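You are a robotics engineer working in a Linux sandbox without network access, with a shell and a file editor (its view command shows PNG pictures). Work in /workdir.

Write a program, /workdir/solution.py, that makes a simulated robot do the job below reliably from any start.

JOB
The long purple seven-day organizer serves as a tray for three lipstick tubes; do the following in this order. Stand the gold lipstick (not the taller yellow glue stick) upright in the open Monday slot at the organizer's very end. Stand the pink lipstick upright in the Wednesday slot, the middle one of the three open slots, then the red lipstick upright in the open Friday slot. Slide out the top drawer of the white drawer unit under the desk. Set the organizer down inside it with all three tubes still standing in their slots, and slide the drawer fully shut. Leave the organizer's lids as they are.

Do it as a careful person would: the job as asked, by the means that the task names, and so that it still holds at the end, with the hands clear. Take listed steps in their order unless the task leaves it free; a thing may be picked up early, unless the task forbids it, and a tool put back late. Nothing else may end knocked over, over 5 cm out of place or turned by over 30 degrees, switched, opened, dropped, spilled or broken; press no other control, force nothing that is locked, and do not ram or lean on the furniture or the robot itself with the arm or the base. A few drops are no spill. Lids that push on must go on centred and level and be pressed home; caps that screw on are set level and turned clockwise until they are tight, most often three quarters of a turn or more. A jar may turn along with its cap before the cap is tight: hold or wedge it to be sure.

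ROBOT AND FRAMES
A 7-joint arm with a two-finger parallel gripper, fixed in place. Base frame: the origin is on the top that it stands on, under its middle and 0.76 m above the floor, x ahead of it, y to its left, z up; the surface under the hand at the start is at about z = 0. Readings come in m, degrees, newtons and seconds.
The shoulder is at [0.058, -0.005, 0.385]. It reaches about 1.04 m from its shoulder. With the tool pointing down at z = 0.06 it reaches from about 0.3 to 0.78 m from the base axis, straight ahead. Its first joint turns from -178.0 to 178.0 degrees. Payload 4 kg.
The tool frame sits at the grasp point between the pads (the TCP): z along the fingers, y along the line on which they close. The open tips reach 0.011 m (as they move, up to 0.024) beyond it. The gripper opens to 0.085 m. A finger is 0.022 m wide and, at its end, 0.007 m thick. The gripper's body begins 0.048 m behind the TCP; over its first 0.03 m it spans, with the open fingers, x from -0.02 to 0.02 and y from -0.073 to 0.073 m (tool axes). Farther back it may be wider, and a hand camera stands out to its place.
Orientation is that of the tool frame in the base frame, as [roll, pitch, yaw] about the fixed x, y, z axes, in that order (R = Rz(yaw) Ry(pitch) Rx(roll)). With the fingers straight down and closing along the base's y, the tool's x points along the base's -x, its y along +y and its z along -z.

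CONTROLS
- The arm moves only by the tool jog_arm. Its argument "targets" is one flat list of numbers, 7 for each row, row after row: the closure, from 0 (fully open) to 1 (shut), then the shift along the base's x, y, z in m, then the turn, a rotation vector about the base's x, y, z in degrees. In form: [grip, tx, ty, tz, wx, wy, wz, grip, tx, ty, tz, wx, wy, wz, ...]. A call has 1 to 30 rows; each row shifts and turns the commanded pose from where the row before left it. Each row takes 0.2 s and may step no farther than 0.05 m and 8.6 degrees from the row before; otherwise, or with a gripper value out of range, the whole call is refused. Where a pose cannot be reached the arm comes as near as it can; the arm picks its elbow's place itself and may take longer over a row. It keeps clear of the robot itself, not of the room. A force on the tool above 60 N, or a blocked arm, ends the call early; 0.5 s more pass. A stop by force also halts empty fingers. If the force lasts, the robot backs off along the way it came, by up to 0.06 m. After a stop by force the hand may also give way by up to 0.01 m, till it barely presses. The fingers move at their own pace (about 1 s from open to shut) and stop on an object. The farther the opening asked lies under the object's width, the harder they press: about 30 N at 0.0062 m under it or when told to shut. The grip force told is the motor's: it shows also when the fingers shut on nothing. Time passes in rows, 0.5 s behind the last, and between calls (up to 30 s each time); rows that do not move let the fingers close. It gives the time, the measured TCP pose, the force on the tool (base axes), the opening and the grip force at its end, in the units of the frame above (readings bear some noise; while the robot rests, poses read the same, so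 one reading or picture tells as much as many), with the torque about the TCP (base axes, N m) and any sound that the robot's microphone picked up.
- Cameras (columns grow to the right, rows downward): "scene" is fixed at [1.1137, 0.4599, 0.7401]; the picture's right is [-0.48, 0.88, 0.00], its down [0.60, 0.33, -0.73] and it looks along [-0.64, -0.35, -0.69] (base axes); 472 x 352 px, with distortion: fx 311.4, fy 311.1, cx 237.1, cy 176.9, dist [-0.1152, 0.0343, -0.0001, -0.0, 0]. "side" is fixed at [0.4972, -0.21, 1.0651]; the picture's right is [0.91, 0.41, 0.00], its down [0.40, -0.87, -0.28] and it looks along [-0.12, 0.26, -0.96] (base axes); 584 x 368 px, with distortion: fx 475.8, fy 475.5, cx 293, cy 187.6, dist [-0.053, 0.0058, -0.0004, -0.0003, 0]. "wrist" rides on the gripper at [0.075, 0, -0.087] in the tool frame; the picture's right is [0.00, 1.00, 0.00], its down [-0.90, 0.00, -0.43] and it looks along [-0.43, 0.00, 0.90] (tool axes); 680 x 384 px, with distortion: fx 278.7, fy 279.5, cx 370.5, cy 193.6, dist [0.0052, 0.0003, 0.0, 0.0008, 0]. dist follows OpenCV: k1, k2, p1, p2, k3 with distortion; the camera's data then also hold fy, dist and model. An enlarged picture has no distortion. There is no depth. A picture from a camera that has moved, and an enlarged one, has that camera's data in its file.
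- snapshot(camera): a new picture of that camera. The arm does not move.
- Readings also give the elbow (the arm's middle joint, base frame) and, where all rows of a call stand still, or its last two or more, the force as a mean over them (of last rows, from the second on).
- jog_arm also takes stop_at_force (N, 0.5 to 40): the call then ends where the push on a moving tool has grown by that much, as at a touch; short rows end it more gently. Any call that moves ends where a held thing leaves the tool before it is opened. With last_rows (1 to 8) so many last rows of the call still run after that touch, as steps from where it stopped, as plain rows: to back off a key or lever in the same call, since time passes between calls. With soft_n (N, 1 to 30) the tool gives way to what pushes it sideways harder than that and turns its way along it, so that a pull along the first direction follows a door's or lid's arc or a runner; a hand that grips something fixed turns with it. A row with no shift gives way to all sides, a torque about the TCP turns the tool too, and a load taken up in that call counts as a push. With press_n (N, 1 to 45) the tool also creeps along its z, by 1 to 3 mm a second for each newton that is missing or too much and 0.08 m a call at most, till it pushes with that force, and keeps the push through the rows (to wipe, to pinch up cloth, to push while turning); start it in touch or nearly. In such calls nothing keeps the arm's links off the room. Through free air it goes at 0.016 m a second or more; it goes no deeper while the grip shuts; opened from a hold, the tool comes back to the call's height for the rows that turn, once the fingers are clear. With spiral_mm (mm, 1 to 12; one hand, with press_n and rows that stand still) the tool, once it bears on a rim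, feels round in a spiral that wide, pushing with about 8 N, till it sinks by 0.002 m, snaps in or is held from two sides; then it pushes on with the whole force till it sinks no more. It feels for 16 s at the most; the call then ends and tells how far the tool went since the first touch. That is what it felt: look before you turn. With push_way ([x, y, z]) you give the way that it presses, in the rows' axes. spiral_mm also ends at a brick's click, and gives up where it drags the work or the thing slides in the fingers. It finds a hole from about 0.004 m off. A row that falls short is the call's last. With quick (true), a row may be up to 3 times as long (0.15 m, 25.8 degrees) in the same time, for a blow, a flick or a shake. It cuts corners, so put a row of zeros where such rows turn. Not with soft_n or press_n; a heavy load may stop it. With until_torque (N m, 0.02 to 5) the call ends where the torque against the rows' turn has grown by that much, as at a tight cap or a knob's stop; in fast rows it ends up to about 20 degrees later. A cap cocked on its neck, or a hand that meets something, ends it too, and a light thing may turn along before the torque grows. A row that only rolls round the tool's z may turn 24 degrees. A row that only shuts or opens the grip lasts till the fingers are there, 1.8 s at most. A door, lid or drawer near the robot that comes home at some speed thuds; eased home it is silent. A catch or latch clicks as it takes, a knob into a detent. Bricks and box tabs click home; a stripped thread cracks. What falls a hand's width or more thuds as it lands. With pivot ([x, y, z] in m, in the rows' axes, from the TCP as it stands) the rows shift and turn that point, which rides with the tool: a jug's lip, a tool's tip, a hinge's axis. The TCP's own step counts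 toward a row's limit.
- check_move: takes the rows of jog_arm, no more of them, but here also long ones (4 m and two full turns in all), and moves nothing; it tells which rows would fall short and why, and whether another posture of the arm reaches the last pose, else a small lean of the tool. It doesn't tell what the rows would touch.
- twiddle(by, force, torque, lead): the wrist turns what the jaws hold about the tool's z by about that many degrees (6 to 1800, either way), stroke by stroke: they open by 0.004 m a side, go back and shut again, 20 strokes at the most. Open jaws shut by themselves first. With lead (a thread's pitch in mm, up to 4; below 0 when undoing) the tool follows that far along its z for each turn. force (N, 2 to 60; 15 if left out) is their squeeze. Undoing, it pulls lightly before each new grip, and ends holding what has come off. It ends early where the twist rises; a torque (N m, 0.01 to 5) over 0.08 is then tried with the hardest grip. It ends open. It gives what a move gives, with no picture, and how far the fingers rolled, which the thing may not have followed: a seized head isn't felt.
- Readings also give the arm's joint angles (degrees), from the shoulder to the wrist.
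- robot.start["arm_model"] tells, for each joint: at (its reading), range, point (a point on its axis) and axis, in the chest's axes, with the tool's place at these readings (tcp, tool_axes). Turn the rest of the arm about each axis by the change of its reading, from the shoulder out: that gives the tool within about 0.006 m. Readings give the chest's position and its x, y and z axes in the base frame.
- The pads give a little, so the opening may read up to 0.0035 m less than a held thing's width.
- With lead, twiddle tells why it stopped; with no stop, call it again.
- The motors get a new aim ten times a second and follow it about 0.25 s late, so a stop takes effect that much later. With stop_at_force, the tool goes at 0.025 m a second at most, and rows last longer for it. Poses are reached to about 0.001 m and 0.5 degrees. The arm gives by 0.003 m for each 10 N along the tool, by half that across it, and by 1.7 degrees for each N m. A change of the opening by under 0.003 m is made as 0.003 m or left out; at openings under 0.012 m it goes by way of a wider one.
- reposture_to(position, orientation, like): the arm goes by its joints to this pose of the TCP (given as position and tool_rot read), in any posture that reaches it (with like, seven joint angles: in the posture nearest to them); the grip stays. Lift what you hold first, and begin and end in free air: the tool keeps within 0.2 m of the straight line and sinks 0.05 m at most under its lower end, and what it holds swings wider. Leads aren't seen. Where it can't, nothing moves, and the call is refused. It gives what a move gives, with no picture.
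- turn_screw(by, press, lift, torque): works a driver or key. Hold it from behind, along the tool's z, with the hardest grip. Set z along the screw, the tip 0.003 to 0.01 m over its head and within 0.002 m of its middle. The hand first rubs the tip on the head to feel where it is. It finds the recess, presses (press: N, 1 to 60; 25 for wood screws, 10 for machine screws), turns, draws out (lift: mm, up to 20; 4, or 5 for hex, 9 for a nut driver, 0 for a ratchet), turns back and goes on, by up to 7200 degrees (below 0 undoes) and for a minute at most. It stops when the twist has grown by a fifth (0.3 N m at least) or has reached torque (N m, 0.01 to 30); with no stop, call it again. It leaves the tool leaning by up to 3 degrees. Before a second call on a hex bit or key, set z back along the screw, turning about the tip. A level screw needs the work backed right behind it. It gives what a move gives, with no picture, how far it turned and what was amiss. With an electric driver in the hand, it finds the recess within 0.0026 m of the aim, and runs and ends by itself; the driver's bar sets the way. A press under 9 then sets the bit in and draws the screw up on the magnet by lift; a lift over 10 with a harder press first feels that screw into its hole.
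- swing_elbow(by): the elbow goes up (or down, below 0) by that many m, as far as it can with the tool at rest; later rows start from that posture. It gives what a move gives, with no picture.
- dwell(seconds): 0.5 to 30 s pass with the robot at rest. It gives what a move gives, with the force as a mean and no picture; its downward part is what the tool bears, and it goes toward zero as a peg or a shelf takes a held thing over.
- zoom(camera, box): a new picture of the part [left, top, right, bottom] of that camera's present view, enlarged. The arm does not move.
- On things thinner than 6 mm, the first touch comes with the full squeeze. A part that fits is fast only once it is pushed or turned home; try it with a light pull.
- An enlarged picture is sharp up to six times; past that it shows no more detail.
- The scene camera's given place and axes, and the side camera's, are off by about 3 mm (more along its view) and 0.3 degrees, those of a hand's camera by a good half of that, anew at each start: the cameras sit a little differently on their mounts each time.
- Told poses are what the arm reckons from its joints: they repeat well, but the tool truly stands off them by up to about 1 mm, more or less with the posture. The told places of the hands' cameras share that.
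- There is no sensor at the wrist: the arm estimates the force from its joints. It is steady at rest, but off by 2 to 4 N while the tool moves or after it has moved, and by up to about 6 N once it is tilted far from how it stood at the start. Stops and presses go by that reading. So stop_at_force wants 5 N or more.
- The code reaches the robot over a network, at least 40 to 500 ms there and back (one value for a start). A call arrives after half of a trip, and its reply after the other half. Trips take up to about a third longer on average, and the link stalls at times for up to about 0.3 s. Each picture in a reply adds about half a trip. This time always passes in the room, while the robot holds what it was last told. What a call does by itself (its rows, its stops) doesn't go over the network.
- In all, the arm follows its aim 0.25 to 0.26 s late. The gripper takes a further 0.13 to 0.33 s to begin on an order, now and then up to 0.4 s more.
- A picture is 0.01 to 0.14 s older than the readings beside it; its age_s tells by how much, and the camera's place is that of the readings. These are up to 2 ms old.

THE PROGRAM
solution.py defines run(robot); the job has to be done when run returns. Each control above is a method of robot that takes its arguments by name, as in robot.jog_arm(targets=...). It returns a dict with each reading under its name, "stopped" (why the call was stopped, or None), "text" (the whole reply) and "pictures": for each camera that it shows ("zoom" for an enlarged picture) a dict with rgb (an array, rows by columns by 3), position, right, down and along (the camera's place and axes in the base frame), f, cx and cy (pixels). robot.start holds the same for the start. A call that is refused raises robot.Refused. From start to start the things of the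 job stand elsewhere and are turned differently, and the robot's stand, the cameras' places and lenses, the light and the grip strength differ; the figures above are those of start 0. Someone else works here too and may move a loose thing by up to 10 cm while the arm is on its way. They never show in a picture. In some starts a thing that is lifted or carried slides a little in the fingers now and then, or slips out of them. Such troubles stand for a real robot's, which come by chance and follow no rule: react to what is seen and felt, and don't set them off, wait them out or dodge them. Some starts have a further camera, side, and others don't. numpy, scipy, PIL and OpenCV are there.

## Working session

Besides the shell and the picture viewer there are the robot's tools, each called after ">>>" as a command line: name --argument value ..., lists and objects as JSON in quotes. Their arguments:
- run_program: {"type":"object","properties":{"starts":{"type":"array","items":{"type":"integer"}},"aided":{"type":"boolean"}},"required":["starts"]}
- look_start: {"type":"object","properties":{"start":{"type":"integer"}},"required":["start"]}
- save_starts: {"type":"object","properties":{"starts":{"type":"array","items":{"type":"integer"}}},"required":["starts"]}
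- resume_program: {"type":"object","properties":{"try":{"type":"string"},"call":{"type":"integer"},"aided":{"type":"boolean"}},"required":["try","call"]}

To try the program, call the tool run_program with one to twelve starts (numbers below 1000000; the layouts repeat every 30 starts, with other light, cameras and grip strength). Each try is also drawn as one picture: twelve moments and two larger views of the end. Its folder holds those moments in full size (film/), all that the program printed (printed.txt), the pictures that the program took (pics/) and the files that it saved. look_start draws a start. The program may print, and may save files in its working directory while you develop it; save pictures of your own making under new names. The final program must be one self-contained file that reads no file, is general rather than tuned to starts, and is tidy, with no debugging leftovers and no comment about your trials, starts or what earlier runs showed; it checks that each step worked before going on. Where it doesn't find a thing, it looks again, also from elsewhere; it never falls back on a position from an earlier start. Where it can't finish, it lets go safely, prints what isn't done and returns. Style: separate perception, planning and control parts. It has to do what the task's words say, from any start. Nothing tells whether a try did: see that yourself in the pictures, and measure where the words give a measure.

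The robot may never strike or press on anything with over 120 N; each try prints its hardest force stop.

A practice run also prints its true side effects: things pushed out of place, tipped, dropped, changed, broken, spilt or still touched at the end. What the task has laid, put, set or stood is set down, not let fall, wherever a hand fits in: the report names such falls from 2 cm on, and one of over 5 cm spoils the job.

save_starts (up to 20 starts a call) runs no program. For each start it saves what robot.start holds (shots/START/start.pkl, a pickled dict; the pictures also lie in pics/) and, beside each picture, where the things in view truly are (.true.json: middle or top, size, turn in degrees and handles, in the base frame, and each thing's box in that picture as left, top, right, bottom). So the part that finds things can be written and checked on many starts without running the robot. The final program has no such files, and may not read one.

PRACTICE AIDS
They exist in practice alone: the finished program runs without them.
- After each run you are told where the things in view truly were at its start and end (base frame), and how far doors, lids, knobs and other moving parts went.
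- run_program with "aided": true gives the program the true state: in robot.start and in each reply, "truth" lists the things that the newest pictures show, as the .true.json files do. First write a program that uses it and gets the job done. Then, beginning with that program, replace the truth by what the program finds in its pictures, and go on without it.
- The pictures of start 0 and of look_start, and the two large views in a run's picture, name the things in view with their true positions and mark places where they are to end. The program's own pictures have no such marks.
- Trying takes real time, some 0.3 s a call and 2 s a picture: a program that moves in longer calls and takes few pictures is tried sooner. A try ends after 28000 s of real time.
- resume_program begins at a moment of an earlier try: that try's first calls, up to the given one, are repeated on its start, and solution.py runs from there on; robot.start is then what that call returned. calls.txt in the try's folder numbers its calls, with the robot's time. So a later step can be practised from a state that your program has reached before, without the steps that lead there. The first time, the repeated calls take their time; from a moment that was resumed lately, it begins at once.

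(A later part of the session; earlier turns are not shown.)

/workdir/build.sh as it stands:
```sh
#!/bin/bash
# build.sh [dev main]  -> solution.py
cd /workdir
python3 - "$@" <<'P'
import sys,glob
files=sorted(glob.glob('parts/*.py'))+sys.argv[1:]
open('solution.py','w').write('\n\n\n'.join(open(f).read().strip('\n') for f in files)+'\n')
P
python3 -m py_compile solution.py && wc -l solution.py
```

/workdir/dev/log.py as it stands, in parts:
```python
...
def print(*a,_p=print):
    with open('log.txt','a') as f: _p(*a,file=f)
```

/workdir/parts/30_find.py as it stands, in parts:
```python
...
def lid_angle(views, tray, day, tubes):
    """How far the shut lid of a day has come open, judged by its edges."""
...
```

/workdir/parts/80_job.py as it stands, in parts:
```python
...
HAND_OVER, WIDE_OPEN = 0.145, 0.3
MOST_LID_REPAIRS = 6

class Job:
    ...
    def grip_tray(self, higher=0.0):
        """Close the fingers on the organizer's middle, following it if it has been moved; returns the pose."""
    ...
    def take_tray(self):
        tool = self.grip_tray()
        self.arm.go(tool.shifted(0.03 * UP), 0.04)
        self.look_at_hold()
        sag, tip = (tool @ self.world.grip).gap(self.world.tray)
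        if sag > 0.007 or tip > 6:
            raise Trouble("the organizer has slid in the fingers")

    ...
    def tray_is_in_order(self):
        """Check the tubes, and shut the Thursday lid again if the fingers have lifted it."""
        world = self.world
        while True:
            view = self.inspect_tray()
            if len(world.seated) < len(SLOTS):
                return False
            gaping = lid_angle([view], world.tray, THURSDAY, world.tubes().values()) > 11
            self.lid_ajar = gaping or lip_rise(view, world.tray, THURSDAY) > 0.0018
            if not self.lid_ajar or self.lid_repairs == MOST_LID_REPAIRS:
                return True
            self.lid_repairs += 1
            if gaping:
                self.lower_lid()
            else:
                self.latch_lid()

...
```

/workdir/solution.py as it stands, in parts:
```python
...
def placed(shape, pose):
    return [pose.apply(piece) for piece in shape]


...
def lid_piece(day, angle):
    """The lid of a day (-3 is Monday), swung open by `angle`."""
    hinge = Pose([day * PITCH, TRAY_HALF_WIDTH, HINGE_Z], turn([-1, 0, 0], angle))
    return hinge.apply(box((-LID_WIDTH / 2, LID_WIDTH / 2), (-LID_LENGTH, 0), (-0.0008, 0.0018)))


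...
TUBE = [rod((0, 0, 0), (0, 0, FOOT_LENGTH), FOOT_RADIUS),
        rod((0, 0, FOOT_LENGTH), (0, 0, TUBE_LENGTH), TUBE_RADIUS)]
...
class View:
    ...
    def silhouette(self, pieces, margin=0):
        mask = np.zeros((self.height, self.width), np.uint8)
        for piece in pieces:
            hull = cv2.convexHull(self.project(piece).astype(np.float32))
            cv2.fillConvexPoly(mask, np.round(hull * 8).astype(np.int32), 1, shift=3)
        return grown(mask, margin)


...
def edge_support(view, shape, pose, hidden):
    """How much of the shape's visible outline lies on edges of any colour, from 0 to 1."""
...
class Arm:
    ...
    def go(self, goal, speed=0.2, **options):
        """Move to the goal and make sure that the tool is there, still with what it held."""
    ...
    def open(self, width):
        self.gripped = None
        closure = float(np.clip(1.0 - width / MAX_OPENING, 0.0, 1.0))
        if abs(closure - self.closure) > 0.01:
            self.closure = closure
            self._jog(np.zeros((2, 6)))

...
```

```bash
cd /workdir && python3 - <<'P'
def sub(path, old, new):
    s=open(path).read(); assert s.count(old)==1,(path,old,s.count(old)); open(path,'w').write(s.replace(old,new))
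sub('parts/80_job.py','MOST_LID_REPAIRS = 6','MOST_LID_REPAIRS = 4')
sub('parts/80_job.py','''        tool = self.grip_tray()
        self.arm.go(''','''        tool, self.lid_repairs = self.grip_tray(), 0
        self.arm.go(''')
P
./build.sh; awk 'length>120' solution.py; grep -n -i "truth\|pickle\|debug\|open(\"\|start [0-9]" solution.py; python3 -m pyflakes solution.py 2>&1 | head; cat parts/10_geometry.py parts/20_camera.py parts/25_fit.py
```

```text
1804 solution.py
python3.13: No module named pyflakes
# ------------------------------------------------------------------ geometry

UP = np.array([0.0, 0.0, 1.0])


def unit(v):
    v = np.asarray(v, float)
    return v / np.linalg.norm(v)


def heading(angle):
    """Level unit vector at `angle` (degrees) from the base's x."""
    a = np.radians(angle)
    return np.array([np.cos(a), np.sin(a), 0.0])


def bearing(v):
    return float(np.degrees(np.arctan2(v[1], v[0])))


def wrap(angle):
    return (angle + 180.0) % 360.0 - 180.0


def turn(axis, degrees):
    return Rotation.from_rotvec(unit(axis) * np.radians(degrees)).as_matrix()


def turn_onto(a, b):
    """The smallest turn that takes the direction a to b."""
    return Rotation.align_vectors([b], [a])[0].as_matrix()


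def rotvec(matrix):
    return Rotation.from_matrix(matrix).as_rotvec()


def angle_between(a, b):
    return float(np.degrees(np.arccos(np.clip(unit(a) @ unit(b), -1.0, 1.0))))


def axes_along(z):
    """Right-handed axes with the given z and a level y."""
    z = unit(z)
    y = unit(np.cross(UP, z)) if abs(z[2]) < 0.99999 else np.array([0.0, 1.0, 0.0])
    return np.column_stack([np.cross(y, z), y, z])


def tool_axes(yaw, lean=0.0):
    """Fingers down with the camera toward `yaw`; `lean` swings the tips toward the camera's side."""
    x = heading(yaw)
    axes = np.column_stack([x, np.cross(-UP, x), -UP])
    return turn(axes[:, 1], lean) @ axes


class Pose:
    """A rigid placement: position p and axes R (as columns)."""

    def __init__(self, p, R=None):
        self.p = np.array(p, float)
        self.R = np.eye(3) if R is None else np.array(R, float)

    def __matmul__(self, other):
        return Pose(self.apply(other.p), self.R @ other.R)

    def apply(self, points):
        return np.asarray(points, float) @ self.R.T + self.p

    def local(self, points):
        return (np.asarray(points, float) - self.p) @ self.R

    def inverse(self):
        return Pose(-self.p @ self.R, self.R.T)

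    def shifted(self, shift):
        return Pose(self.p + shift, self.R)

    def nudged(self, change):
        """Shifted and turned in its own axes by (x, y, z, and a rotation vector in degrees)."""
        return self @ Pose(change[:3], Rotation.from_rotvec(np.radians(change[3:])).as_matrix())

    def toward(self, other, share):
        step = Rotation.from_rotvec(share * rotvec(other.R @ self.R.T)).as_matrix()
        return Pose(self.p + share * (other.p - self.p), step @ self.R)

    def gap(self, other):
        """Distance (m) and angle (degrees) to another pose."""
        return (float(np.linalg.norm(other.p - self.p)),
                float(np.degrees(np.linalg.norm(rotvec(other.R @ self.R.T)))))

    @property
    def yaw(self):
        return bearing(self.R[:, 0])

    @property
    def roll(self):
        """For a tool pose: the yaw as the arm's last joint feels it."""
        return wrap(self.yaw - bearing(self.p))

    @property
    def tilt(self):
        return angle_between(self.R[:, 2], UP)


def level_pose(x, y, z, yaw):
    return Pose([x, y, z], turn(UP, yaw))
# ------------------------------------------------------------------ perception: pictures

class View:
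    """One picture with its camera's place and lens; `hand` is the tool's pose and opening."""

    def __init__(self, picture, hand=None):
        self.rgb = np.asarray(picture["rgb"], np.float32)
        self.height, self.width = self.rgb.shape[:2]
        axes = np.column_stack([picture["right"], picture["down"], picture["along"]])
        self.pose = Pose(picture["position"], Rotation.from_matrix(axes).as_matrix())
        self.focal = np.array([picture["f"], picture.get("fy", picture["f"])], float)
        self.centre = np.array([picture["cx"], picture["cy"]], float) - 0.5
        self.dist = np.array(picture.get("dist", np.zeros(5)), float)
        self.maps = {}
        self.fingers = np.zeros((self.height, self.width), bool)
        if hand:
            self.fingers = self.silhouette([hand[0].apply(box(*ranges)) for ranges in finger_boxes(hand[1])])

    def _distort(self, xy):
        k1, k2, p1, p2, k3 = self.dist
        x, y = xy[..., 0], xy[..., 1]
        r2 = np.minimum(x * x + y * y, 2.5)
        gain = 1 + r2 * (k1 + r2 * (k2 + r2 * k3))
        return np.stack([x * gain + 2 * p1 * x * y + p2 * (r2 + 2 * x * x),
                         y * gain + 2 * p2 * x * y + p1 * (r2 + 2 * y * y)], -1)

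    def project(self, points):
        """Pixels (column, row) of points in the base frame; those behind the camera land far outside."""
        local = self.pose.local(points)
        xy = np.clip(local[..., :2] / np.maximum(local[..., 2:], 0.002), -12, 12)
        return self._distort(xy) * self.focal + self.centre

    def rays(self, pixels):
        seen = (np.asarray(pixels, float) - self.centre) / self.focal
        xy = seen.copy()
        for _ in range(8):
            xy += seen - self._distort(xy)
        return np.concatenate([xy, np.ones_like(xy[..., :1])], -1) @ self.pose.R.T

    def on_level(self, pixels, z):
        """Where the pixels' rays meet the level z."""
        rays = self.rays(pixels)
        return self.pose.p + rays * (z - self.pose.p[2]) / np.minimum(rays[..., 2:], -1e-3)

    def pixel_size(self, point):
        return max(self.pose.local(point)[2], 0.01) / self.focal[0]

    def rgb_at(self, pixels):
        return np.stack([sample(self.rgb[..., channel], pixels) for channel in range(3)], -1)

    def colour(self, name):
        """How well each pixel matches a named colour, from 0 to 1."""
        if name not in self.maps:
            logs = np.log(cv2.GaussianBlur(self.rgb, (0, 0), 0.7) + 8)
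            bands = [np.interp(logs[..., channel] - logs[..., 1], band, (0, 1, 1, 0))
                     for channel, band in zip((0, 2), COLOURS[name])]
            self.maps[name] = (bands[0] * bands[1]).astype(np.float32)
        return self.maps[name]

    def silhouette(self, pieces, margin=0):
        mask = np.zeros((self.height, self.width), np.uint8)
        for piece in pieces:
            hull = cv2.convexHull(self.project(piece).astype(np.float32))
            cv2.fillConvexPoly(mask, np.round(hull * 8).astype(np.int32), 1, shift=3)
        return grown(mask, margin)


def grown(mask, pixels):
    """A mask widened, or narrowed for a negative count, by so many pixels."""
    size = 2 * abs(int(round(pixels))) + 1
    change = cv2.dilate if pixels > 0 else cv2.erode
    return change(mask.astype(np.uint8), cv2.getStructuringElement(cv2.MORPH_ELLIPSE, (size, size))) > 0


def sample(image, pixels, outside=0.0):
    """Values of a per-pixel map at fractional pixels."""
    return ndimage.map_coordinates(image.astype(np.float32, copy=False), [pixels[..., 1], pixels[..., 0]],
                                   order=1, cval=outside)
# ------------------------------------------------------------------ perception: fitting shapes to pictures

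def outline(view, shape, pose, spacing=3.0):
    """Points on the shape's outline (in its own frame), and the outward normals in the picture."""
    hulls = []
    for piece in shape:
        pixels = view.project(pose.apply(piece))
        order = cv2.convexHull(pixels.astype(np.float32), returnPoints=False).ravel()
        edges = np.roll(pixels[order], -1, 0) - pixels[order]
        lengths = np.linalg.norm(edges, axis=1) + 1e-9
        hulls.append((piece[order], pixels[order], edges[:, ::-1] * [1, -1] / lengths[:, None], lengths))
    points, normals, owners = [], [], []
    for owner, (corners, _, outward, lengths) in enumerate(hulls):
        ends = np.r_[0, np.cumsum(np.minimum(lengths, 1000))]
        steps = np.interp(np.arange(spacing / 2, ends[-1], spacing), ends, np.arange(len(ends)))
        edge, share = steps.astype(int), (steps % 1)[:, None]
        points.append((1 - share) * corners[edge] + share * np.roll(corners, -1, 0)[edge])
        normals.append(outward[edge])
        owners.append(np.full(len(edge), owner))
    points, normals, owners = np.vstack(points), np.vstack(normals), np.concatenate(owners)
    pixels = view.project(pose.apply(points))
    keep = np.ones(len(points), bool)
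    for beyond in (0.7, 3.0):
        for owner, (_, corners, outward, _) in enumerate(hulls):
            depth = (pixels + beyond * normals) @ outward.T - np.sum(corners * outward, 1)
            keep &= (depth.max(1) > 0) | (owners == owner)
    return points[keep], normals[keep]


def find_edges(view, colour, pixels, normals, reach, hidden):
    """Search along the normals for an edge where the colour ends: offsets in pixels, and weights."""
    step, side = 0.5, 4
    offsets = np.arange(-reach - side * step, reach + side * step + 0.1, step)
    lines = pixels[:, None] + offsets[:, None] * normals[:, None]
    rgb = view.rgb_at(lines)

    def either_side(values):
        sums = np.cumsum(values, 1) / side
        return sums[:, side:-side] - sums[:, :-2 * side], sums[:, 2 * side:] - sums[:, side:-side]

    inner, outer = either_side(sample(view.colour(colour), lines))
    contrast = np.linalg.norm(np.subtract(*either_side(np.log(rgb + 20))), axis=-1)
    strength = np.tanh(contrast / 0.3) * (1 - 0.9 * outer) * (0.4 + 0.6 * inner)
    strength[np.add(*either_side(sample(hidden, lines, outside=1.0))) > 0.01] = 0
    best = np.argmax(strength * np.exp(-0.5 * (offsets[side:-side] / reach) ** 2), 1)
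    rows = np.arange(len(pixels))
    profile = rgb[rows[:, None], best[:, None] + np.arange(2 * side + 1)]
    profile -= profile[:, -1:]
    covered = np.sum(profile * profile[:, :1], -1) / (np.sum(profile[:, :1] ** 2, -1) + 1.0)
    found = offsets[best] + step * (np.clip(covered, 0, 1).sum(1) - 0.5)
    return found, np.where(strength[rows, best] > 0.2, strength[rows, best], 0.0)


def fit(views, shape, pose, colour, freedom, reach=0.008, hidden=None):
    """Move a shape until its outline follows the colour's border in all views.

    `freedom` is how far it may be off along and about each of its own axes (0 fixes that one),
    `reach` how far from the outline the border is looked for at first.
    """
    free = np.flatnonzero(freedom)
    scale = np.eye(6)[free] * np.array(freedom, float)
    hidden = hidden or [view.fingers for view in views]
    change = np.zeros(len(free))

    for share in (1.0, 0.6, 0.3, 0.15, 0.1):
        guess, matches = pose.nudged(change @ scale), []
        for view, blind in zip(views, hidden):
            points, normals = outline(view, shape, guess)
            if len(points):
                pixels = view.project(guess.apply(points))
                span = float(np.clip(share * reach / view.pixel_size(guess.p), 2.0, 40.0))
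                offsets, weights = find_edges(view, colour, pixels, normals, span, blind)
                good = weights > 0
                weights = weights[good] * np.sqrt(min(1.0, 60 / (good.sum() + 1)))
                targets = np.sum(pixels * normals, 1) + offsets
                matches.append((view, points[good], normals[good], targets[good], weights, 0.25 * span))

        def residuals(values):
            moved, parts = pose.nudged(values @ scale), [values]
            for view, points, normals, targets, weights, softness in matches:
                miss = np.sum(view.project(moved.apply(points)) * normals, 1) - targets
                parts.append(weights * np.sign(miss) * softness * np.sqrt(np.log1p((miss / softness) ** 2)) / 0.5)
            return np.concatenate(parts)

        change = least_squares(residuals, change, max_nfev=12, xtol=1e-3).x
    return pose.nudged(change @ scale)


def agreement(view, shape, pose, colour, covered=False):
    """The share of the shape that is in sight, and how much better it matches the colour than its surround."""
    pieces = placed(shape, pose)
    mask = view.silhouette(pieces)
    inner = grown(mask, -1)
    shown = inner & ~(view.fingers | covered)
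    ring = grown(mask, np.clip(0.004 / view.pixel_size(pose.p), 3, 12)) & ~grown(mask, 1) & ~view.fingers
    if shown.sum() < 8 or not ring.any():
        return 0.0, 0.0
    in_frame = sample(np.ones_like(mask), view.project(np.vstack(pieces))).mean()
    match = view.colour(colour)
    return in_frame * shown.sum() / inner.sum(), match[shown].mean() - match[ring].mean()


def edge_support(view, shape, pose, hidden):
    """How much of the shape's visible outline lies on edges of any colour, from 0 to 1."""
    points, normals = outline(view, shape, pose, spacing=2.0)
    lines = view.project(pose.apply(points))[:, None] + np.arange(-2.5, 2.6)[:, None] * normals[:, None]
    lines = lines[sample(hidden, lines, outside=1.0).max(1) < 0.01]
    logs = np.log(view.rgb_at(lines) + 20)
    contrast = np.linalg.norm(logs[:, 3:] - logs[:, :-3], axis=-1).max(1)
    return float(np.clip((contrast - 0.08) / 0.15, 0, 1).sum() / max(len(lines), 0.4 * len(points), 1))
```

```bash
cd /workdir && cat parts/30_find.py
```

```text
# ------------------------------------------------------------------ perception: the organizer

def blobs(mask, least):
    """Pixels (column, row) of the mask's connected parts with at least so many pixels, largest first."""
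    count, labels, stats, _ = cv2.connectedComponentsWithStats(mask.astype(np.uint8))
    order = sorted(range(1, count), key=lambda k: -stats[k, cv2.CC_STAT_AREA])
    return [np.argwhere(labels == k)[:, ::-1] for k in order if stats[k, cv2.CC_STAT_AREA] >= least]


def before_tray(view):
    """The pixels where a finger or a tube may hide the organizer."""
    tubes = sum(view.colour(name) for name in SLOTS) > 0.5
    return view.fingers | grown(grown(tubes, -2), 3)


def tray_overlap(view, tray, hidden):
    """Overlap, from 0 to 1, of the organizer's silhouette with the purple pixels on and around it."""
    model = view.silhouette(placed(TRAY, tray))
    around = view.silhouette([tray.apply(box((-0.19, 0.19), (-0.06, 0.08), (0, 0.03)))]) | model
    purple = view.colour("purple") > 0.1
    return (model & purple & ~hidden).sum() / max(((model | purple) & around & ~hidden).sum(), 200)


def find_tray(view, levels, expected=None):
    """The organizer standing on one of the levels, or None."""
    hidden = before_tray(view)
    guesses = [expected] if expected else []
    purple = grown(view.colour("purple") > 0.5, -1) & ~view.fingers
    for pixels, level in itertools.product(blobs(grown(purple, 5), 300)[:2], levels):
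        pixels = pixels[purple[pixels[:, 1], pixels[:, 0]]]
        points = view.on_level(pixels, level + TRAY_HEIGHT)
        middle = points.mean(0)
        axis = bearing(np.linalg.eigh(np.cov(points[:, :2].T))[1][:, 1])
        for flip in (0, 180):
            poses = [level_pose(middle[0], middle[1], level, axis + flip + skew).nudged([x, y, 0, 0, 0, 0])
                     for skew in (-12, 0, 12) for x in np.arange(-0.06, 0.061, 0.015) for y in (-0.016, -0.004)]
            guesses.append(max(poses, key=lambda pose: tray_overlap(view, pose, hidden)))
    poses = [fit([view], TRAY, guess, "purple", (0.01, 0.01, 0.003, 0, 0, 6), reach=0.012) for guess in guesses]
    scores = [tray_overlap(view, pose, hidden) + 0.04 * (guess is expected) for pose, guess in zip(poses, guesses)]
    if max(scores, default=0.0) < 0.62:
        return None
    best = fit([view], TRAY, poses[int(np.argmax(scores))], "purple", (0.005, 0.005, 0.005, 0, 0, 3), reach=0.003)
    return best if agreement(view, TRAY, best, "purple")[0] > 0.45 else None


def held_tray(view, expected):
    """The organizer between the fingers, which may have sagged or tipped since it was at `expected`."""
    hidden = before_tray(view)
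    changes = itertools.product(np.arange(0.0, 0.021, 0.004), range(-24, 25, 4))
    guesses = [expected.nudged([0, 0, -sag, 0, tip, 0]) for sag, tip in changes]
    guess = max(guesses, key=lambda pose: tray_overlap(view, pose, hidden))
    return fit([view], TRAY, guess, "purple", (0.003, 0.002, 0.004, 0, 3, 0), reach=0.003)


def camera_offset(tools, trays):
    """How far the hand's camera sits off its told place, from where the organizer on the desk seemed to be."""
    model = np.vstack([np.hstack([np.eye(3)[:, :2], tool.R]) for tool in tools])
    return np.linalg.lstsq(model, np.concatenate([tray.p for tray in trays]), rcond=None)[0][2:]


def lid_angle(views, tray, day, tubes):
    """How far the shut lid of a day has come open, judged by its edges."""
    angles = np.arange(0.0, 70.0, 2.5)
    scores = np.where(angles == 0, 0.05, 0.0) * len(views)
    for view in views:
        hidden = view.fingers | view.silhouette([piece for tube in tubes for piece in placed(TUBE, tube)], 2)
        scores += [edge_support(view, [lid_piece(day, angle)], tray, hidden) for angle in angles]
    return float(angles[np.argmax(scores)])


def lip_rise(view, tray, day):
    """How much higher the lip of a lid stands than the lips of the shut lids on either side of it."""
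    lip = np.array([day * PITCH, TRAY_HALF_WIDTH - LID_LENGTH, HINGE_Z])
    steps, places = np.arange(-0.004, 0.004, 0.0002), []
    for middle in (-2 * PITCH - 0.006, 0.0, 2 * PITCH + 0.006):
        lines = lip + box(middle + np.linspace(-0.006, 0.006, 13), steps, [0.0]).reshape(13, -1, 3)
        rgb = view.rgb_at(view.project(tray.apply(lines))).mean(0)
        slope = np.diff(rgb[:, 2] - rgb[:, 1])
        places.append(np.average(steps[1:], weights=(slope - slope.max() / 2).clip(0) + 1e-9))
    eye = tray.local(view.pose.p) - lip
    return float(((places[0] + places[2]) / 2 - places[1]) * eye[2] / eye[1])


# ------------------------------------------------------------------ perception: the tubes

# The ways in which a tube may rest: the freedom that it has then, and how unlikely that way is.
STANDING, LYING = ((0.005, 0.005, 0, 0, 0, 0), 0.0), ((0, 0.008, 0.008, 10, 0, 0), 0.0)
SLUMPED, LEANING = ((0.004, 0.004, 0.003, 8, 8, 0), 0.05), ((0.006, 0.006, 0.006, 12, 12, 0), 0.1)


def tube_pose(middle, axis):
    return Pose(middle - axis * TUBE_LENGTH / 2, axes_along(axis))


def tube_middle(tube):
    return tube.apply([0, 0, TUBE_LENGTH / 2])


def tube_votes(view, colour, middles, axes):
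    """For many guesses at once: how much more of the colour is inside their outline than around it."""
    rays = middles - view.pose.p
    rays /= np.linalg.norm(rays, axis=1, keepdims=True)
    side = np.cross(axes, rays) + 1e-9
    side /= np.linalg.norm(side, axis=1, keepdims=True)
    past_end = np.cross(rays, side) * (np.abs(np.sum(axes * rays, 1, keepdims=True)) + 0.6) * TUBE_RADIUS
    stations = [middles + share * TUBE_LENGTH * axes for share in np.linspace(-0.45, 0.45, 6)]
    inner = [p + k * TUBE_RADIUS * side for p in stations for k in (-0.55, 0, 0.55)]
    outer = [p + k * TUBE_RADIUS * side for p in stations for k in (-1.6, 1.6)]
    outer += [middles + k * (TUBE_LENGTH / 2 * axes + past_end) for k in (-1, 1, -1, 1)]
    match = np.where(view.fingers, 0.3, view.colour(colour))
    inside, outside = (sample(match, view.project(np.array(points)), 0.3).mean(0) for points in (inner, outer))
    return inside - outside


def best_tube_guesses(views, colour, middles, axes, count):
    """The few best of many tube poses, given as arrays of middles and axes that broadcast together."""
    middles, axes = (array.reshape(-1, 3) for array in np.broadcast_arrays(middles, axes))
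    scores, guesses = np.mean([tube_votes(view, colour, middles, axes) for view in views], 0), []
    while len(guesses) < count and scores.max(initial=0.0) > 0.3:
        k = int(np.argmax(scores))
        guesses.append(tube_pose(middles[k], axes[k]))
        scores[np.linalg.norm(middles - middles[k], axis=1) < 0.02] = 0
    return guesses


def colour_seeds(view, colour):
    seeds = np.argwhere(grown(view.colour(colour) > 0.5, -1) & ~view.fingers)[:, ::-1]
    return seeds[::len(seeds) // 1500 + 1]


def resting_guesses(view, colour, levels, tray):
    """Likely poses of a tube that stands, lies or is upright in a slot, each with its way to rest."""
    seeds, guesses = colour_seeds(view, colour), []
    flat = [[heading(angle)] for angle in range(0, 180, 15)]
    for level in levels:
        stand = best_tube_guesses([view], colour, view.on_level(seeds, level + TUBE_LENGTH / 2), UP, 3)
        lie = best_tube_guesses([view], colour, view.on_level(seeds, level + TUBE_RADIUS), flat, 2)
        guesses += [(guess, STANDING) for guess in stand] + [(guess, LYING) for guess in lie]
    if tray:
        middles = np.array([slot_floor(tray, day) + TUBE_LENGTH / 2 * UP for day in SLOTS.values()])
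        guesses += [(guess, STANDING) for guess in best_tube_guesses([view], colour, middles, UP, 1)]
    return guesses


def leaning_guesses(views, colour, levels, tray):
    """Likely poses of a tube that rests on other things at any slant. It takes two views to tell them."""
    heights = [level + height for level in levels for height in np.arange(0.012, 0.045, 0.006)]
    middles = np.vstack([view.on_level(colour_seeds(view, colour), z) for view in views for z in heights])
    middles = middles[sum(sample(view.colour(colour), view.project(middles)) for view in views) > len(views) - 0.5]
    middles = np.unique(np.round(middles / 0.006), axis=0) * 0.006
    axes = np.array([[turn(heading(way), tilt) @ UP] for tilt in (22, 44, 66, 88) for way in range(0, 360, 20)])
    middles = middles[::len(middles) // 600 + 1]
    guesses = [(guess, LEANING) for guess in best_tube_guesses(views, colour, middles, axes, 2)]
    if tray:
        axes = np.array([[turn(heading(way), tilt) @ UP] for tilt in range(20, 60, 6) for way in range(0, 360, 10)])
        mouths = tray.apply([[day * PITCH, 0, TRAY_HEIGHT] for day in SLOTS.values()])
        guesses += [(guess, SLUMPED) for guess in best_tube_guesses(views, colour, mouths + 0.023 * axes, axes, 1)]
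    return guesses


def tube_score(views, tube, colour):
    """How well colour and edges bear a tube out, in the views that show enough of it."""
    scores = []
    for view in views:
        share, match = agreement(view, TUBE, tube, colour, covered=view.colour("purple") > 0.5)
        if share > 0.45:
            scores.append(0.6 * match + 0.4 * edge_support(view, TUBE, tube, view.fingers))
    return sum(scores) / max(len(scores), min(len(views), 1.25))


def tube_in_slot(view, tray, colour):
    """The tube if it stands upright in its slot, else None. Its sides may mirror the organizer's colour."""
    guess = Pose(slot_floor(tray, SLOTS[colour]), tray.R)
    for reach in (0.008, 0.003):
        guess = fit([view], TUBE, guess, colour, (0.003, 0.005, 0, 0, 0, 0), reach)
    share, purple = agreement(view, TUBE, guess, "purple")
    whole, top = (edge_support(view, shape, guess, view.fingers) for shape in (TUBE, TUBE_TOP))
    upright = share > 0.6 and purple < 0.05 and whole > 0.72 and top > 0.77
    return guess if upright and foot_in_slot(tray, colour, guess) else None


def find_tube(views, colour, levels, tray):
    """The tube of that colour as two or more views show it, or None. Plain ways to rest are preferred to a slant."""
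    guesses = [guess for view in views for guess in resting_guesses(view, colour, levels, tray)]
    guesses = sorted(guesses, key=lambda guess: -tube_score(views, guess[0], colour))[:6]
    guesses += leaning_guesses(views, colour, levels, tray)
    poses = [fit(views, TUBE, guess, colour, freedom, reach=0.006) for guess, (freedom, _) in guesses]
    scores = [tube_score(views, pose, colour) - odds for pose, (_, (_, odds)) in zip(poses, guesses)]
    return poses[int(np.argmax(scores))] if max(scores, default=0.0) > 0.6 else None


def follow_tube(view, colour, expected):
    """The tube near where it is expected, at the same height and slant, or None."""
    middle = tube_middle(expected)
    middles = view.on_level(colour_seeds(view, colour), middle[2])
    middles = middles[np.linalg.norm(middles - middle, axis=1) < 0.13]
    guesses = [expected] + best_tube_guesses([view], colour, middles, expected.R[:, 2], 2)
    freedom = (0.005, 0.005, 0, 0, 0, 0) if expected.tilt < 50 else (0, 0.005, 0.005, 0, 0, 0)
    poses = [fit([view], TUBE, guess, colour, freedom, reach=0.006) for guess in guesses]
    scores = [tube_score([view], pose, colour) - 0.15 * np.tanh(pose.gap(expected)[0] / 0.05) for pose in poses]
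    return expected.shifted((poses[np.argmax(scores)].p - expected.p) * [1, 1, 0]) if max(scores) > 0.55 else None


def cap_first(view, tube, colour):
    """A lying tube's pose with its axis toward the cap, which is the thicker end."""
    middle, axis = tube_middle(tube), tube.R[:, 2]
    side = unit(np.cross(axis, middle - view.pose.p))
    widths = []
    for way in (1, -1):
        spine = middle + np.outer(way * np.linspace(0.012, 0.033, 20), axis)
        width = 0.0
        for edge in (side, -side):
            pixels = view.project(spine + TUBE_RADIUS * edge)
            outward = pixels - view.project(spine)
            radius = np.linalg.norm(outward, axis=1)
            reach = float(np.round(0.15 * radius.mean() + 1))
            offsets, _ = find_edges(view, colour, pixels, outward / radius[:, None], reach, view.fingers)
            width += np.median(offsets / radius)
        widths.append(width)
    return tube_pose(middle, axis if widths[0] > widths[1] else -axis)


def slide_scores(view, colour, tube, side, slides):
    """How well a held tube's rims, sides and colour show, for each slide along its axis."""
    axis = tube.R[:, 2]
    front = np.cross(side, axis)
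    front *= np.sign(front @ (view.pose.p - tube.p))
    arc = np.array([turn(axis, angle) @ front for angle in range(-45, 46, 15)])
    flanks = np.array([way * FOOT_RADIUS * side + height * axis for way in (-1, 1) for height in (0.004, 0.01, 0.016)])

    def seen(offsets):
        return view.project(tube.p + slides[:, None, None] * axis + offsets)

    def edge(pixels, across=(0, 1.8)):
        before, behind = (np.log(view.rgb_at(pixels + way * np.array(across)) + 20) for way in (-1, 1))
        return np.tanh(np.linalg.norm(before - behind, axis=-1) / 0.4).mean(1)

    def match(pixels):
        return sample(view.colour(colour), pixels).mean(1)

    foot = seen(FOOT_RADIUS * arc)
    near, far = (seen(TUBE_LENGTH * axis + way * TUBE_RADIUS * arc) for way in (1, -1))
    edges = edge(foot) + 0.7 * edge(near) + edge(far) + edge(seen(flanks), (2.2, 0))
    body = np.mean([match(seen(height * axis + FOOT_RADIUS * arc)) for height in (0.004, 0.02, 0.045, 0.068)], 0)
    return (edges + body - 0.7 * (match(foot - [0, 4]) + match(far + [0, 4]))) / 4.7


def held_tube(view, tool, colour, expected):
    """The tube between the fingers, which may have slid or swung since it was at `expected`.

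    Where the view doesn't tell, as when it shows the tube end-on, that pose is kept.
    """
    pads, side = tool.apply([0, 0, 0.008]), tool.R[:, 1]
    if abs(unit(pads - view.pose.p) @ expected.R[:, 2]) > 0.89:
        return expected
    slides, swings = np.arange(-0.04, 0.0201, 0.001), np.arange(-45, 45.1, 1.5)
    tubes = [Pose(pads, turn(side, swing)) @ expected.shifted(-pads) for swing in swings]
    scores = np.array([slide_scores(view, colour, tube, side, slides) for tube in tubes])
    scores -= 0.03 * np.tanh(abs(slides) / 0.005) + 0.12 * np.tanh(abs(swings[:, None]) / 15)
    swing, slide = np.unravel_index(np.argmax(scores), scores.shape)
    return tubes[swing].shifted(slides[slide] * tubes[swing].R[:, 2]) if scores.max() > 0.35 else expected


def tube_clings(view, tool, opening, colour, grip, rest):
    """Whether a tube that was let go at `rest` has come along on one of the open pads."""
    hanging = [(tool @ grip).shifted(way * (opening / 2 - TUBE_RADIUS) * tool.R[:, 1]) for way in (-1, 1)]
    return max(tube_score([view], tube, colour) for tube in hanging) > max(tube_score([view], rest, colour), 0.5)


# ------------------------------------------------------------------ perception: desk, drawer and clutter

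def likeness(a, b):
    """Local normalised correlation of two maps; zero where either is unknown (nan)."""
    known = np.isfinite(a + b)
    a, b = (ndimage.gaussian_filter(np.nan_to_num(m), 0.8) for m in (a, b))

    def mean(values):
        return ndimage.uniform_filter(values, 11)

    a, b = a - mean(a), b - mean(b)
    score = mean(a * b) / np.sqrt((mean(a * a) + 1e-4) * (mean(b * b) + 1e-4))
    return np.where(grown(known, -8), score, 0.0)


def find_desk_edge(views, around):
    """The desk's front edge, beyond which the views agree on the floor's level: a pose with y outward, or None."""
    steps = np.arange(-0.45, 0.45, 0.004)
    grid = np.stack(np.meshgrid(around[0] + steps, around[1] + steps, 0.0), -1)[:, :, 0]
    shades = [np.where(view.fingers, np.nan, np.log(view.rgb.mean(2) + 10)) for view in views]

    def seen(k, points):
        return sample(shades[k], views[k].project(points), outside=np.nan)

    votes = np.zeros(grid.shape[:2])
    for a, b in itertools.permutations(range(len(views)), 2):
        eye = views[a].pose.p
        floor = eye + (grid - eye) * (1 - FLOOR_Z / eye[2])
        votes += (likeness(seen(a, grid), seen(b, floor)) > 0.6) * 1.0 - (likeness(seen(a, grid), seen(b, grid)) > 0.6)
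    points, votes = grid[votes != 0], votes[votes != 0]
    best = (300.0, None)
    for angle in range(0, 360, 2) if len(votes) else ():
        out = heading(angle)
        order = np.argsort(-points @ out)
        gain = np.cumsum(votes[order] - 0.05)
        offset = points[order[np.argmax(gain)]] @ out
        if gain.max() > best[0] and offset > 0:
            best = (gain.max(), Pose(around * [1, 1, 0] + (offset - around @ out) * out, turn(UP, angle - 90)))
    return best[1]


def find_top_handle(view, edge):
    """The highest drawer handle under the desk's edge, or None."""
    brass = (view.colour("brass") > 0.5) & ~view.fingers
    found = []
    for pixels in blobs(grown(brass, 1), 120):
        guesses = [Pose(view.on_level(pixels.mean(0), z) + 0.007 * edge.R[:, 1], edge.R)
                   for z in np.arange(-0.24, -0.07, 0.012)]
        guesses = [guess for guess in guesses if abs(edge.local(guess.p)[1]) < 0.1 and len(pixels) < 4000]
        if guesses:
            guess = max(guesses, key=lambda pose: agreement(view, HANDLE, pose, "brass")[1])
            for reach in (0.015, 0.005):
                guess = fit([view], HANDLE, guess, "brass", (0.02, 0.02, 0.02, 0, 0, 5), reach)
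            share, score = agreement(view, HANDLE, guess, "brass")
            if share > 0.7 and score > 0.55 and guess.p[2] > -0.22:
                found.append(guess)
    return max(found, key=lambda pose: pose.p[2], default=None)


def drawer_travel(view, shut):
    """How far the drawer stands out, judged by its handle, or None."""
    guesses = [shut.nudged([0, out, 0, 0, 0, 0]) for out in np.arange(0.0, 0.4, 0.004)]
    handle = max(guesses, key=lambda pose: agreement(view, HANDLE, pose, "brass")[1])
    handle = fit([view], HANDLE, handle, "brass", (0.004, 0.006, 0, 0, 0, 0), reach=0.005)
    share, score = agreement(view, HANDLE, handle, "brass")
    return float(shut.local(handle.p)[1]) if share > 0.6 and score > 0.3 else None


def bareness(view, spot):
    """The share of bare white floor under and around the organizer's place."""
    points = spot.apply(dotted(box((-0.12, 0.12), (-0.045, 0.045), (0, 0))))
    pixels = view.project(points)
    shown = sample(view.fingers, pixels, outside=1.0) < 0.01
    return float(sample(view.colour("white"), pixels[shown]).sum() / max(shown.sum(), 0.5 * len(points)))


def find_clutter(views, around, known, edge):
    """Points of other things on the desk: several views show them, none with bare wood or a known piece behind."""
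    steps = np.arange(-0.45, 0.45, 0.01)
    grid = np.stack(np.meshgrid(around[0] + steps, around[1] + steps, np.arange(0.008, 0.24, 0.01)), -1)
    shown, cleared = np.zeros(grid.shape[:3]), edge.local(grid)[..., 1] > -0.02
    for view in views:
        pixels = view.project(grid)
        clear = grown((view.colour("wood") > 0.5) | view.silhouette(known, 3), -1) & ~view.fingers
        shown += sample(~view.fingers, pixels)
        cleared |= sample(clear, pixels) > 0.5
    filled = (shown > 1.5) & ~cleared
    filled[..., 0] = grown(grown(filled[..., 0], -1), 1)
    for layer in range(1, filled.shape[2]):
        filled[..., layer] &= grown(filled[..., layer - 1], 1)
    return grid[filled]
```

```bash
cd /workdir && python3 - <<'P'
def sub(path, old, new):
    s=open(path).read(); assert s.count(old)==1,(path,old,s.count(old)); open(path,'w').write(s.replace(old,new))
s=open('parts/30_find.py').read()
sub('parts/30_find.py',s[s.index('def lid_angle'):s.index('def lip_rise')],'''def lid_angle(view, tray, day, tubes):
    """How far the shut lid of a day has come open, judged by its edges."""
    angles = np.arange(0.0, 70.0, 2.5)
    hidden = view.fingers | view.silhouette([piece for tube in tubes for piece in placed(TUBE, tube)], 2)
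    scores = [edge_support(view, [lid_piece(day, angle)], tray, hidden) + 0.05 * (angle == 0) for angle in angles]
    return float(angles[np.argmax(scores)])


''')
sub('parts/80_job.py','lid_angle([view],','lid_angle(view,')
P
./build.sh; awk 'length>120' solution.py; md5sum solution.py; cp -r parts old/parts_054; cp solution.py old/solution_054.py
python3 - <<'P'
import ast,re
src=open('/workdir/solution.py').read(); t=ast.parse(src)
names=[n.name for n in ast.walk(t) if isinstance(n,(ast.FunctionDef,ast.ClassDef))]
names+=[e.id for n in t.body if isinstance(n,ast.Assign) for tg in n.targets for e in ast.walk(tg) if isinstance(e,ast.Name)]
print('unused:',[n for n in names if len(re.findall(r'\b'+n+r'\b',src))<2])
P
```

```text
1802 solution.py
adc0fad1550e3b93b0d36c483abd36af  solution.py
unused: ['run', '__matmul__']
```

>>> run_program --starts '[1217,1221,1206,1212,1215,1220,1226,1202,1208,1223,1228,1200]'

```text
start 1217: the program ran to its end; ended at 336 s after 205 calls; force stops 0; side effects: none; picture: runs/054_start1217/film.png
truly, at the start (base frame, m): lipstick middle [0.347, 0.276, 0.033], turned 45.0 degrees; pill organizer Monday cell top [0.294, 0.41, 0.004], turned 53.0 degrees; lipstick middle [0.467, 0.382, 0.033], turned 45.0 degrees; pill organizer Wednesday cell top [0.331, 0.46, 0.004], turned 53.0 degrees; lipstick middle [0.269, 0.325, 0.033], turned 45.0 degrees; pill organizer Friday cell top [0.369, 0.509, 0.004], turned 53.0 degrees; desk top drawer middle [0.598, 0.413, -0.171], slid to 0.0 (shut 0.0, open 0.447); pill organizer middle [0.35, 0.484, 0.01], turned 53.0 degrees; badge press lever middle [0.415, 0.122, 0.117], turned to -0.0 degrees (shut 0.0, open 21.0); seal embosser lever middle [0.494,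 0.256, 0.046], turned to -0.0 degrees (shut 0.0, open 7.0); seal embosser middle [0.509, 0.24, 0.02], turned -135.0 degrees; heat press start button middle [0.646, 0.167, 0.017], slid to -0.0 (shut 0.0, open 0.002); badge press middle [0.445, 0.092, 0.07], turned -135.0 degrees; heat press platen middle [0.752, 0.125, 0.059], turned to -0.0 degrees (shut 0.0, open 80.0); lipstick cap middle [0.467, 0.382, 0.052], turned 45.0 degrees; silver ring middle [0.555, 0.039, 0.004], turned -135.0 degrees
truly, at the end (base frame, m): desk top drawer middle [0.598, 0.413, -0.171], slid to 0.0 (shut 0.0, open 0.447); pill organizer middle [0.459, 0.412, -0.196], turned 45.0 degrees; pill organizer wednesday lid middle [0.413, 0.414, -0.167], turned to 125.0 degrees (shut 0.0, open 125.0); pill organizer monday lid middle [0.369, 0.37, -0.167], turned to 125.0 degrees (shut 0.0, open 125.0); pill organizer friday lid middle [0.457, 0.458, -0.167], turned to 125.0 degrees (shut 0.0, open 125.0); lipstick cap middle [0.437, 0.391, -0.151], turned 128.0 degrees; lipstick cap middle [0.393, 0.348, -0.151], turned 143.0 degrees; lipstick cap middle [0.481, 0.435, -0.151], turned 128.0 degrees; eraser middle [0.573, 0.587, 0.006], turned -105.0 degrees; crumpled paper middle [0.561, 0.668, 0.023], turned 85.0 degrees; pill organizer tuesday lid middle [0.417, 0.366, -0.184], turned to -0.0 degrees (shut 0.0, open 125.0); pill organizer thursday lid middle [0.461, 0.41, -0.184], turned to 0.0 degrees (shut 0.0, open 125.0); pill organizer saturday lid middle [0.505, 0.454, -0.184], turned to -0.0 degrees (shut 0.0, open 125.0); pill organizer sunday lid middle [0.527, 0.475, -0.184], turned to -0.0 degrees (shut 0.0, open 125.0); blank coaster middle [0.573, 0.375, 0.003], turned 45.0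 degrees; seal embosser lever middle [0.494, 0.256, 0.046], turned to -0.0 degrees (shut 0.0, open 7.0)
truly, parts that move: desk top drawer slides from 0 (shut) to 447 (open) mm: 0 at the start, 0 to 300.7 on the way, 0 at the end; badge press lever turns from 0 (shut) to 21 (open) degrees: -0 at the start, -0 to -0 on the way, -0 at the end; seal embosser lever turns from 0 (shut) to 7 (open) degrees: -0 at the start, -0 to -0 on the way, -0 at the end; heat press start button slides from 0 (shut) to 2 (open) mm: -0 at the start, -0 to -0 on the way, -0 at the end; heat press platen turns from 0 (shut) to 80 (open) degrees: -0 at the start, -0 to -0 on the way, -0 at the end; jewelry cleaner lid turns from 0 (shut) to 105 (open) degrees: -0 at the start, -0 to -0 on the way, -0 at the end; pill organizer monday lid turns from 0 (shut) to 125 (open) degrees: 125 at the start, 125 to 125 on the way, 125 at the end; pill organizer wednesday lid turns from 0 (shut) to 125 (open) degrees: 125 at the start, 125 to 125 on the way, 125 at the end
The job is done.

start 1221: the program ran to its end; ended at 411 s after 243 calls; force stops 0; side effects: none; picture: runs/054_start1221/film.png
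truly, at the start (base frame, m): lipstick middle [0.311, 0.24, 0.033], turned 45.0 degrees; pill organizer Monday cell top [0.484, 0.487, 0.004], turned -168.0 degrees; lipstick middle [0.431, 0.346, 0.033], turned 45.0 degrees; pill organizer Wednesday cell top [0.424, 0.473, 0.004], turned -168.0 degrees; lipstick middle [0.233, 0.29, 0.033], turned 45.0 degrees; pill organizer Friday cell top [0.363, 0.46, 0.004], turned -168.0 degrees; desk top drawer middle [0.563, 0.378, -0.171], slid to 0.0 (shut 0.0, open 0.447); pill organizer middle [0.393, 0.467, 0.01], turned -168.0 degrees; lipstick cap middle [0.233, 0.29, 0.052], turned 45.0 degrees; pill organizer sunday lid middle [0.302, 0.449, 0.022], turned to -0.0 degrees (shut 0.0, open 125.0); pill organizer saturday lid middle [0.332, 0.456, 0.022], turned to -0.0 degrees (shut 0.0, open 125.0)
truly, at the end (base frame, m): lipstick middle [0.488, 0.443, -0.169], turned 137.0 degrees; lipstick middle [0.445, 0.401, -0.169], turned 152.0 degrees; desk top drawer middle [0.563, 0.378, -0.171], slid to 0.0 (shut 0.0, open 0.447); pill organizer middle [0.423, 0.378, -0.196], turned -135.0 degrees; lipstick cap middle [0.445, 0.401, -0.151], turned 152.0 degrees; eraser middle [0.538, 0.551, 0.006], turned -105.0 degrees; pill organizer saturday lid middle [0.376, 0.337, -0.184], turned to -0.0 degrees (shut 0.0, open 125.0); crumpled paper middle [0.525, 0.633, 0.023], turned 85.0 degrees; pill organizer thursday lid middle [0.42, 0.38, -0.184], turned to -0.0 degrees (shut 0.0, open 125.0); pill organizer sunday lid middle [0.354, 0.315, -0.184], turned to -0.0 degrees (shut 0.0, open 125.0); lipstick cap middle [0.488, 0.443, -0.151], turned 137.0 degrees; pill organizer tuesday lid middle [0.464, 0.424, -0.184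], turned to -0.0 degrees (shut 0.0, open 125.0); pill organizer friday lid middle [0.424, 0.332, -0.167], turned to 125.0 degrees (shut 0.0, open 125.0); pill organizer wednesday lid middle [0.468, 0.376, -0.167], turned to 125.0 degrees (shut 0.0, open 125.0); pill organizer monday lid middle [0.512, 0.419, -0.167], turned to 125.0 degrees (shut 0.0, open 125.0); blank coaster middle [0.537, 0.339, 0.003], turned 45.0 degrees
truly, parts that move: desk top drawer slides from 0 (shut) to 447 (open) mm: 0 at the start, 0 to 297.9 on the way, 0 at the end; pill organizer sunday lid turns from 0 (shut) to 125 (open) degrees: -0 at the start, -0 to -0 on the way, -0 at the end; pill organizer saturday lid turns from 0 (shut) to 125 (open) degrees: -0 at the start, -0 to -0 on the way, -0 at the end; pill organizer friday lid turns from 0 (shut) to 125 (open) degrees: 125 at the start, 125 to 125 on the way, 125 at the end; pill organizer thursday lid turns from 0 (shut) to 125 (open) degrees: -0 at the start, -0 to -0 on the way, -0 at the end; pill organizer wednesday lid turns from 0 (shut) to 125 (open) degrees: 125 at the start, 125 to 125 on the way, 125 at the end; pill organizer tuesday lid turns from 0 (shut) to 125 (open) degrees: -0 at the start, -0 to -0 on the way, -0 at the end; seal embosser lever turns from 0 (shut) to 7 (open) degrees: -0 at the start, -0 to -0 on the way, -0 at the end
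The job is done.

start 1206: the program ran to its end; ended at 373 s after 206 calls; force stops 0; side effects: none; picture: runs/054_start1206/film.png
truly, at the start (base frame, m): lipstick middle [0.49, -0.05, 0.033], turned 0.0 degrees; pill organizer Monday cell top [0.763, 0.122, 0.004], turned -108.0 degrees; lipstick middle [0.65, -0.06, 0.033], turned 0.0 degrees; pill organizer Wednesday cell top [0.744, 0.063, 0.004], turned -108.0 degrees; lipstick middle [0.47, 0.04, 0.033], turned 0.0 degrees; pill organizer Friday cell top [0.726, 0.003, 0.004], turned -108.0 degrees; desk top drawer middle [0.765, -0.13, -0.171], slid to 0.0 (shut 0.0, open 0.447); pill organizer middle [0.735, 0.033, 0.01], turned -108.0 degrees; badge press lever middle [0.43, -0.207, 0.117], turned to -0.0 degrees (shut 0.0, open 21.0); lipstick cap middle [0.49, -0.05, 0.052], turned 0.0 degrees; lipstick cap middle [0.65, -0.06, 0.052], turned 0.0 degrees; seal embosser lever middle [0.58, -0.168, 0.046], turned to -0.0 degrees (shut 0.0, open 7.0); lipstick cap middle [0.47, 0.04, 0.052], turned 0.0 degrees; seal embosser middle [0.58, -0.19, 0.02], turned 180.0 degrees; pill organizer sunday lid middle [0.704, -0.055, 0.022], turned to -0.0 degrees (shut 0.0, open 125.0); pill organizer saturday lid middle [0.713, -0.025, 0.022], turned to -0.0 degrees (shut 0.0, open 125.0)
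truly, at the end (base frame, m): lipstick middle [0.757, -0.036, -0.169], turned -87.0 degrees; lipstick middle [0.696, -0.036, -0.169], turned -88.0 degrees; lipstick middle [0.637, -0.034, -0.169], turned -88.0 degrees; desk top drawer middle [0.765, -0.13, -0.171], slid to 0.0 (shut 0.0, open 0.447); pill organizer middle [0.665, -0.035, -0.196], turned 180.0 degrees; lipstick cap middle [0.637, -0.034, -0.151], turned -88.0 degrees; lipstick cap middle [0.696, -0.036, -0.151], turned -88.0 degrees; eraser middle [0.87, 0.01, 0.006], turned -150.0 degrees; crumpled paper middle [0.919, 0.076, 0.023], turned 40.0 degrees; pill organizer saturday lid middle [0.603, -0.032, -0.184], turned to -0.0 degrees (shut 0.0, open 125.0); pill organizer thursday lid middle [0.665, -0.032, -0.184], turned to -0.0 degrees (shut 0.0, open 125.0); pill organizer sunday lid middle [0.572, -0.032, -0.184], turned to -0.0 degrees (shut 0.0, open 125.0); lipstick cap middle [0.757, -0.036, -0.151], turned -87.0 degrees; pill organizer tuesday lid middle [0.727, -0.032, -0.184], turned to -0.0 degrees (shut 0.0, open 125.0); pill organizer friday lid middle [0.634, -0.069, -0.167], turned to 125.0 degrees (shut 0.0, open 125.0); pill organizer wednesday lid middle [0.696, -0.069, -0.167], turned to 125.0 degrees (shut 0.0, open 125.0)
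truly, parts that move: desk top drawer slides from 0 (shut) to 447 (open) mm: 0 at the start, 0 to 299.7 on the way, 0 at the end; badge press lever turns from 0 (shut) to 21 (open) degrees: -0 at the start, -0 to -0 on the way, -0 at the end; seal embosser lever turns from 0 (shut) to 7 (open) degrees: -0 at the start, -0 to -0 on the way, -0 at the end; pill organizer sunday lid turns from 0 (shut) to 125 (open) degrees: -0 at the start, -0 to -0 on the way, -0 at the end; pill organizer saturday lid turns from 0 (shut) to 125 (open) degrees: -0 at the start, -0 to -0 on the way, -0 at the end; pill organizer tuesday lid turns from 0 (shut) to 125 (open) degrees: -0 at the start, -0 to -0 on the way, -0 at the end; pill organizer wednesday lid turns from 0 (shut) to 125 (open) degrees: 125 at the start, 125 to 125 on the way, 125 at the end; pill organizer monday lid turns from 0 (shut) to 125 (open) degrees: 125 at the start, 125 to 125 on the way, 125 at the end
The job is done.

start 1212: the program ran to its end; ended at 363 s after 205 calls; force stops 0; side effects: none; picture: runs/054_start1212/film.png
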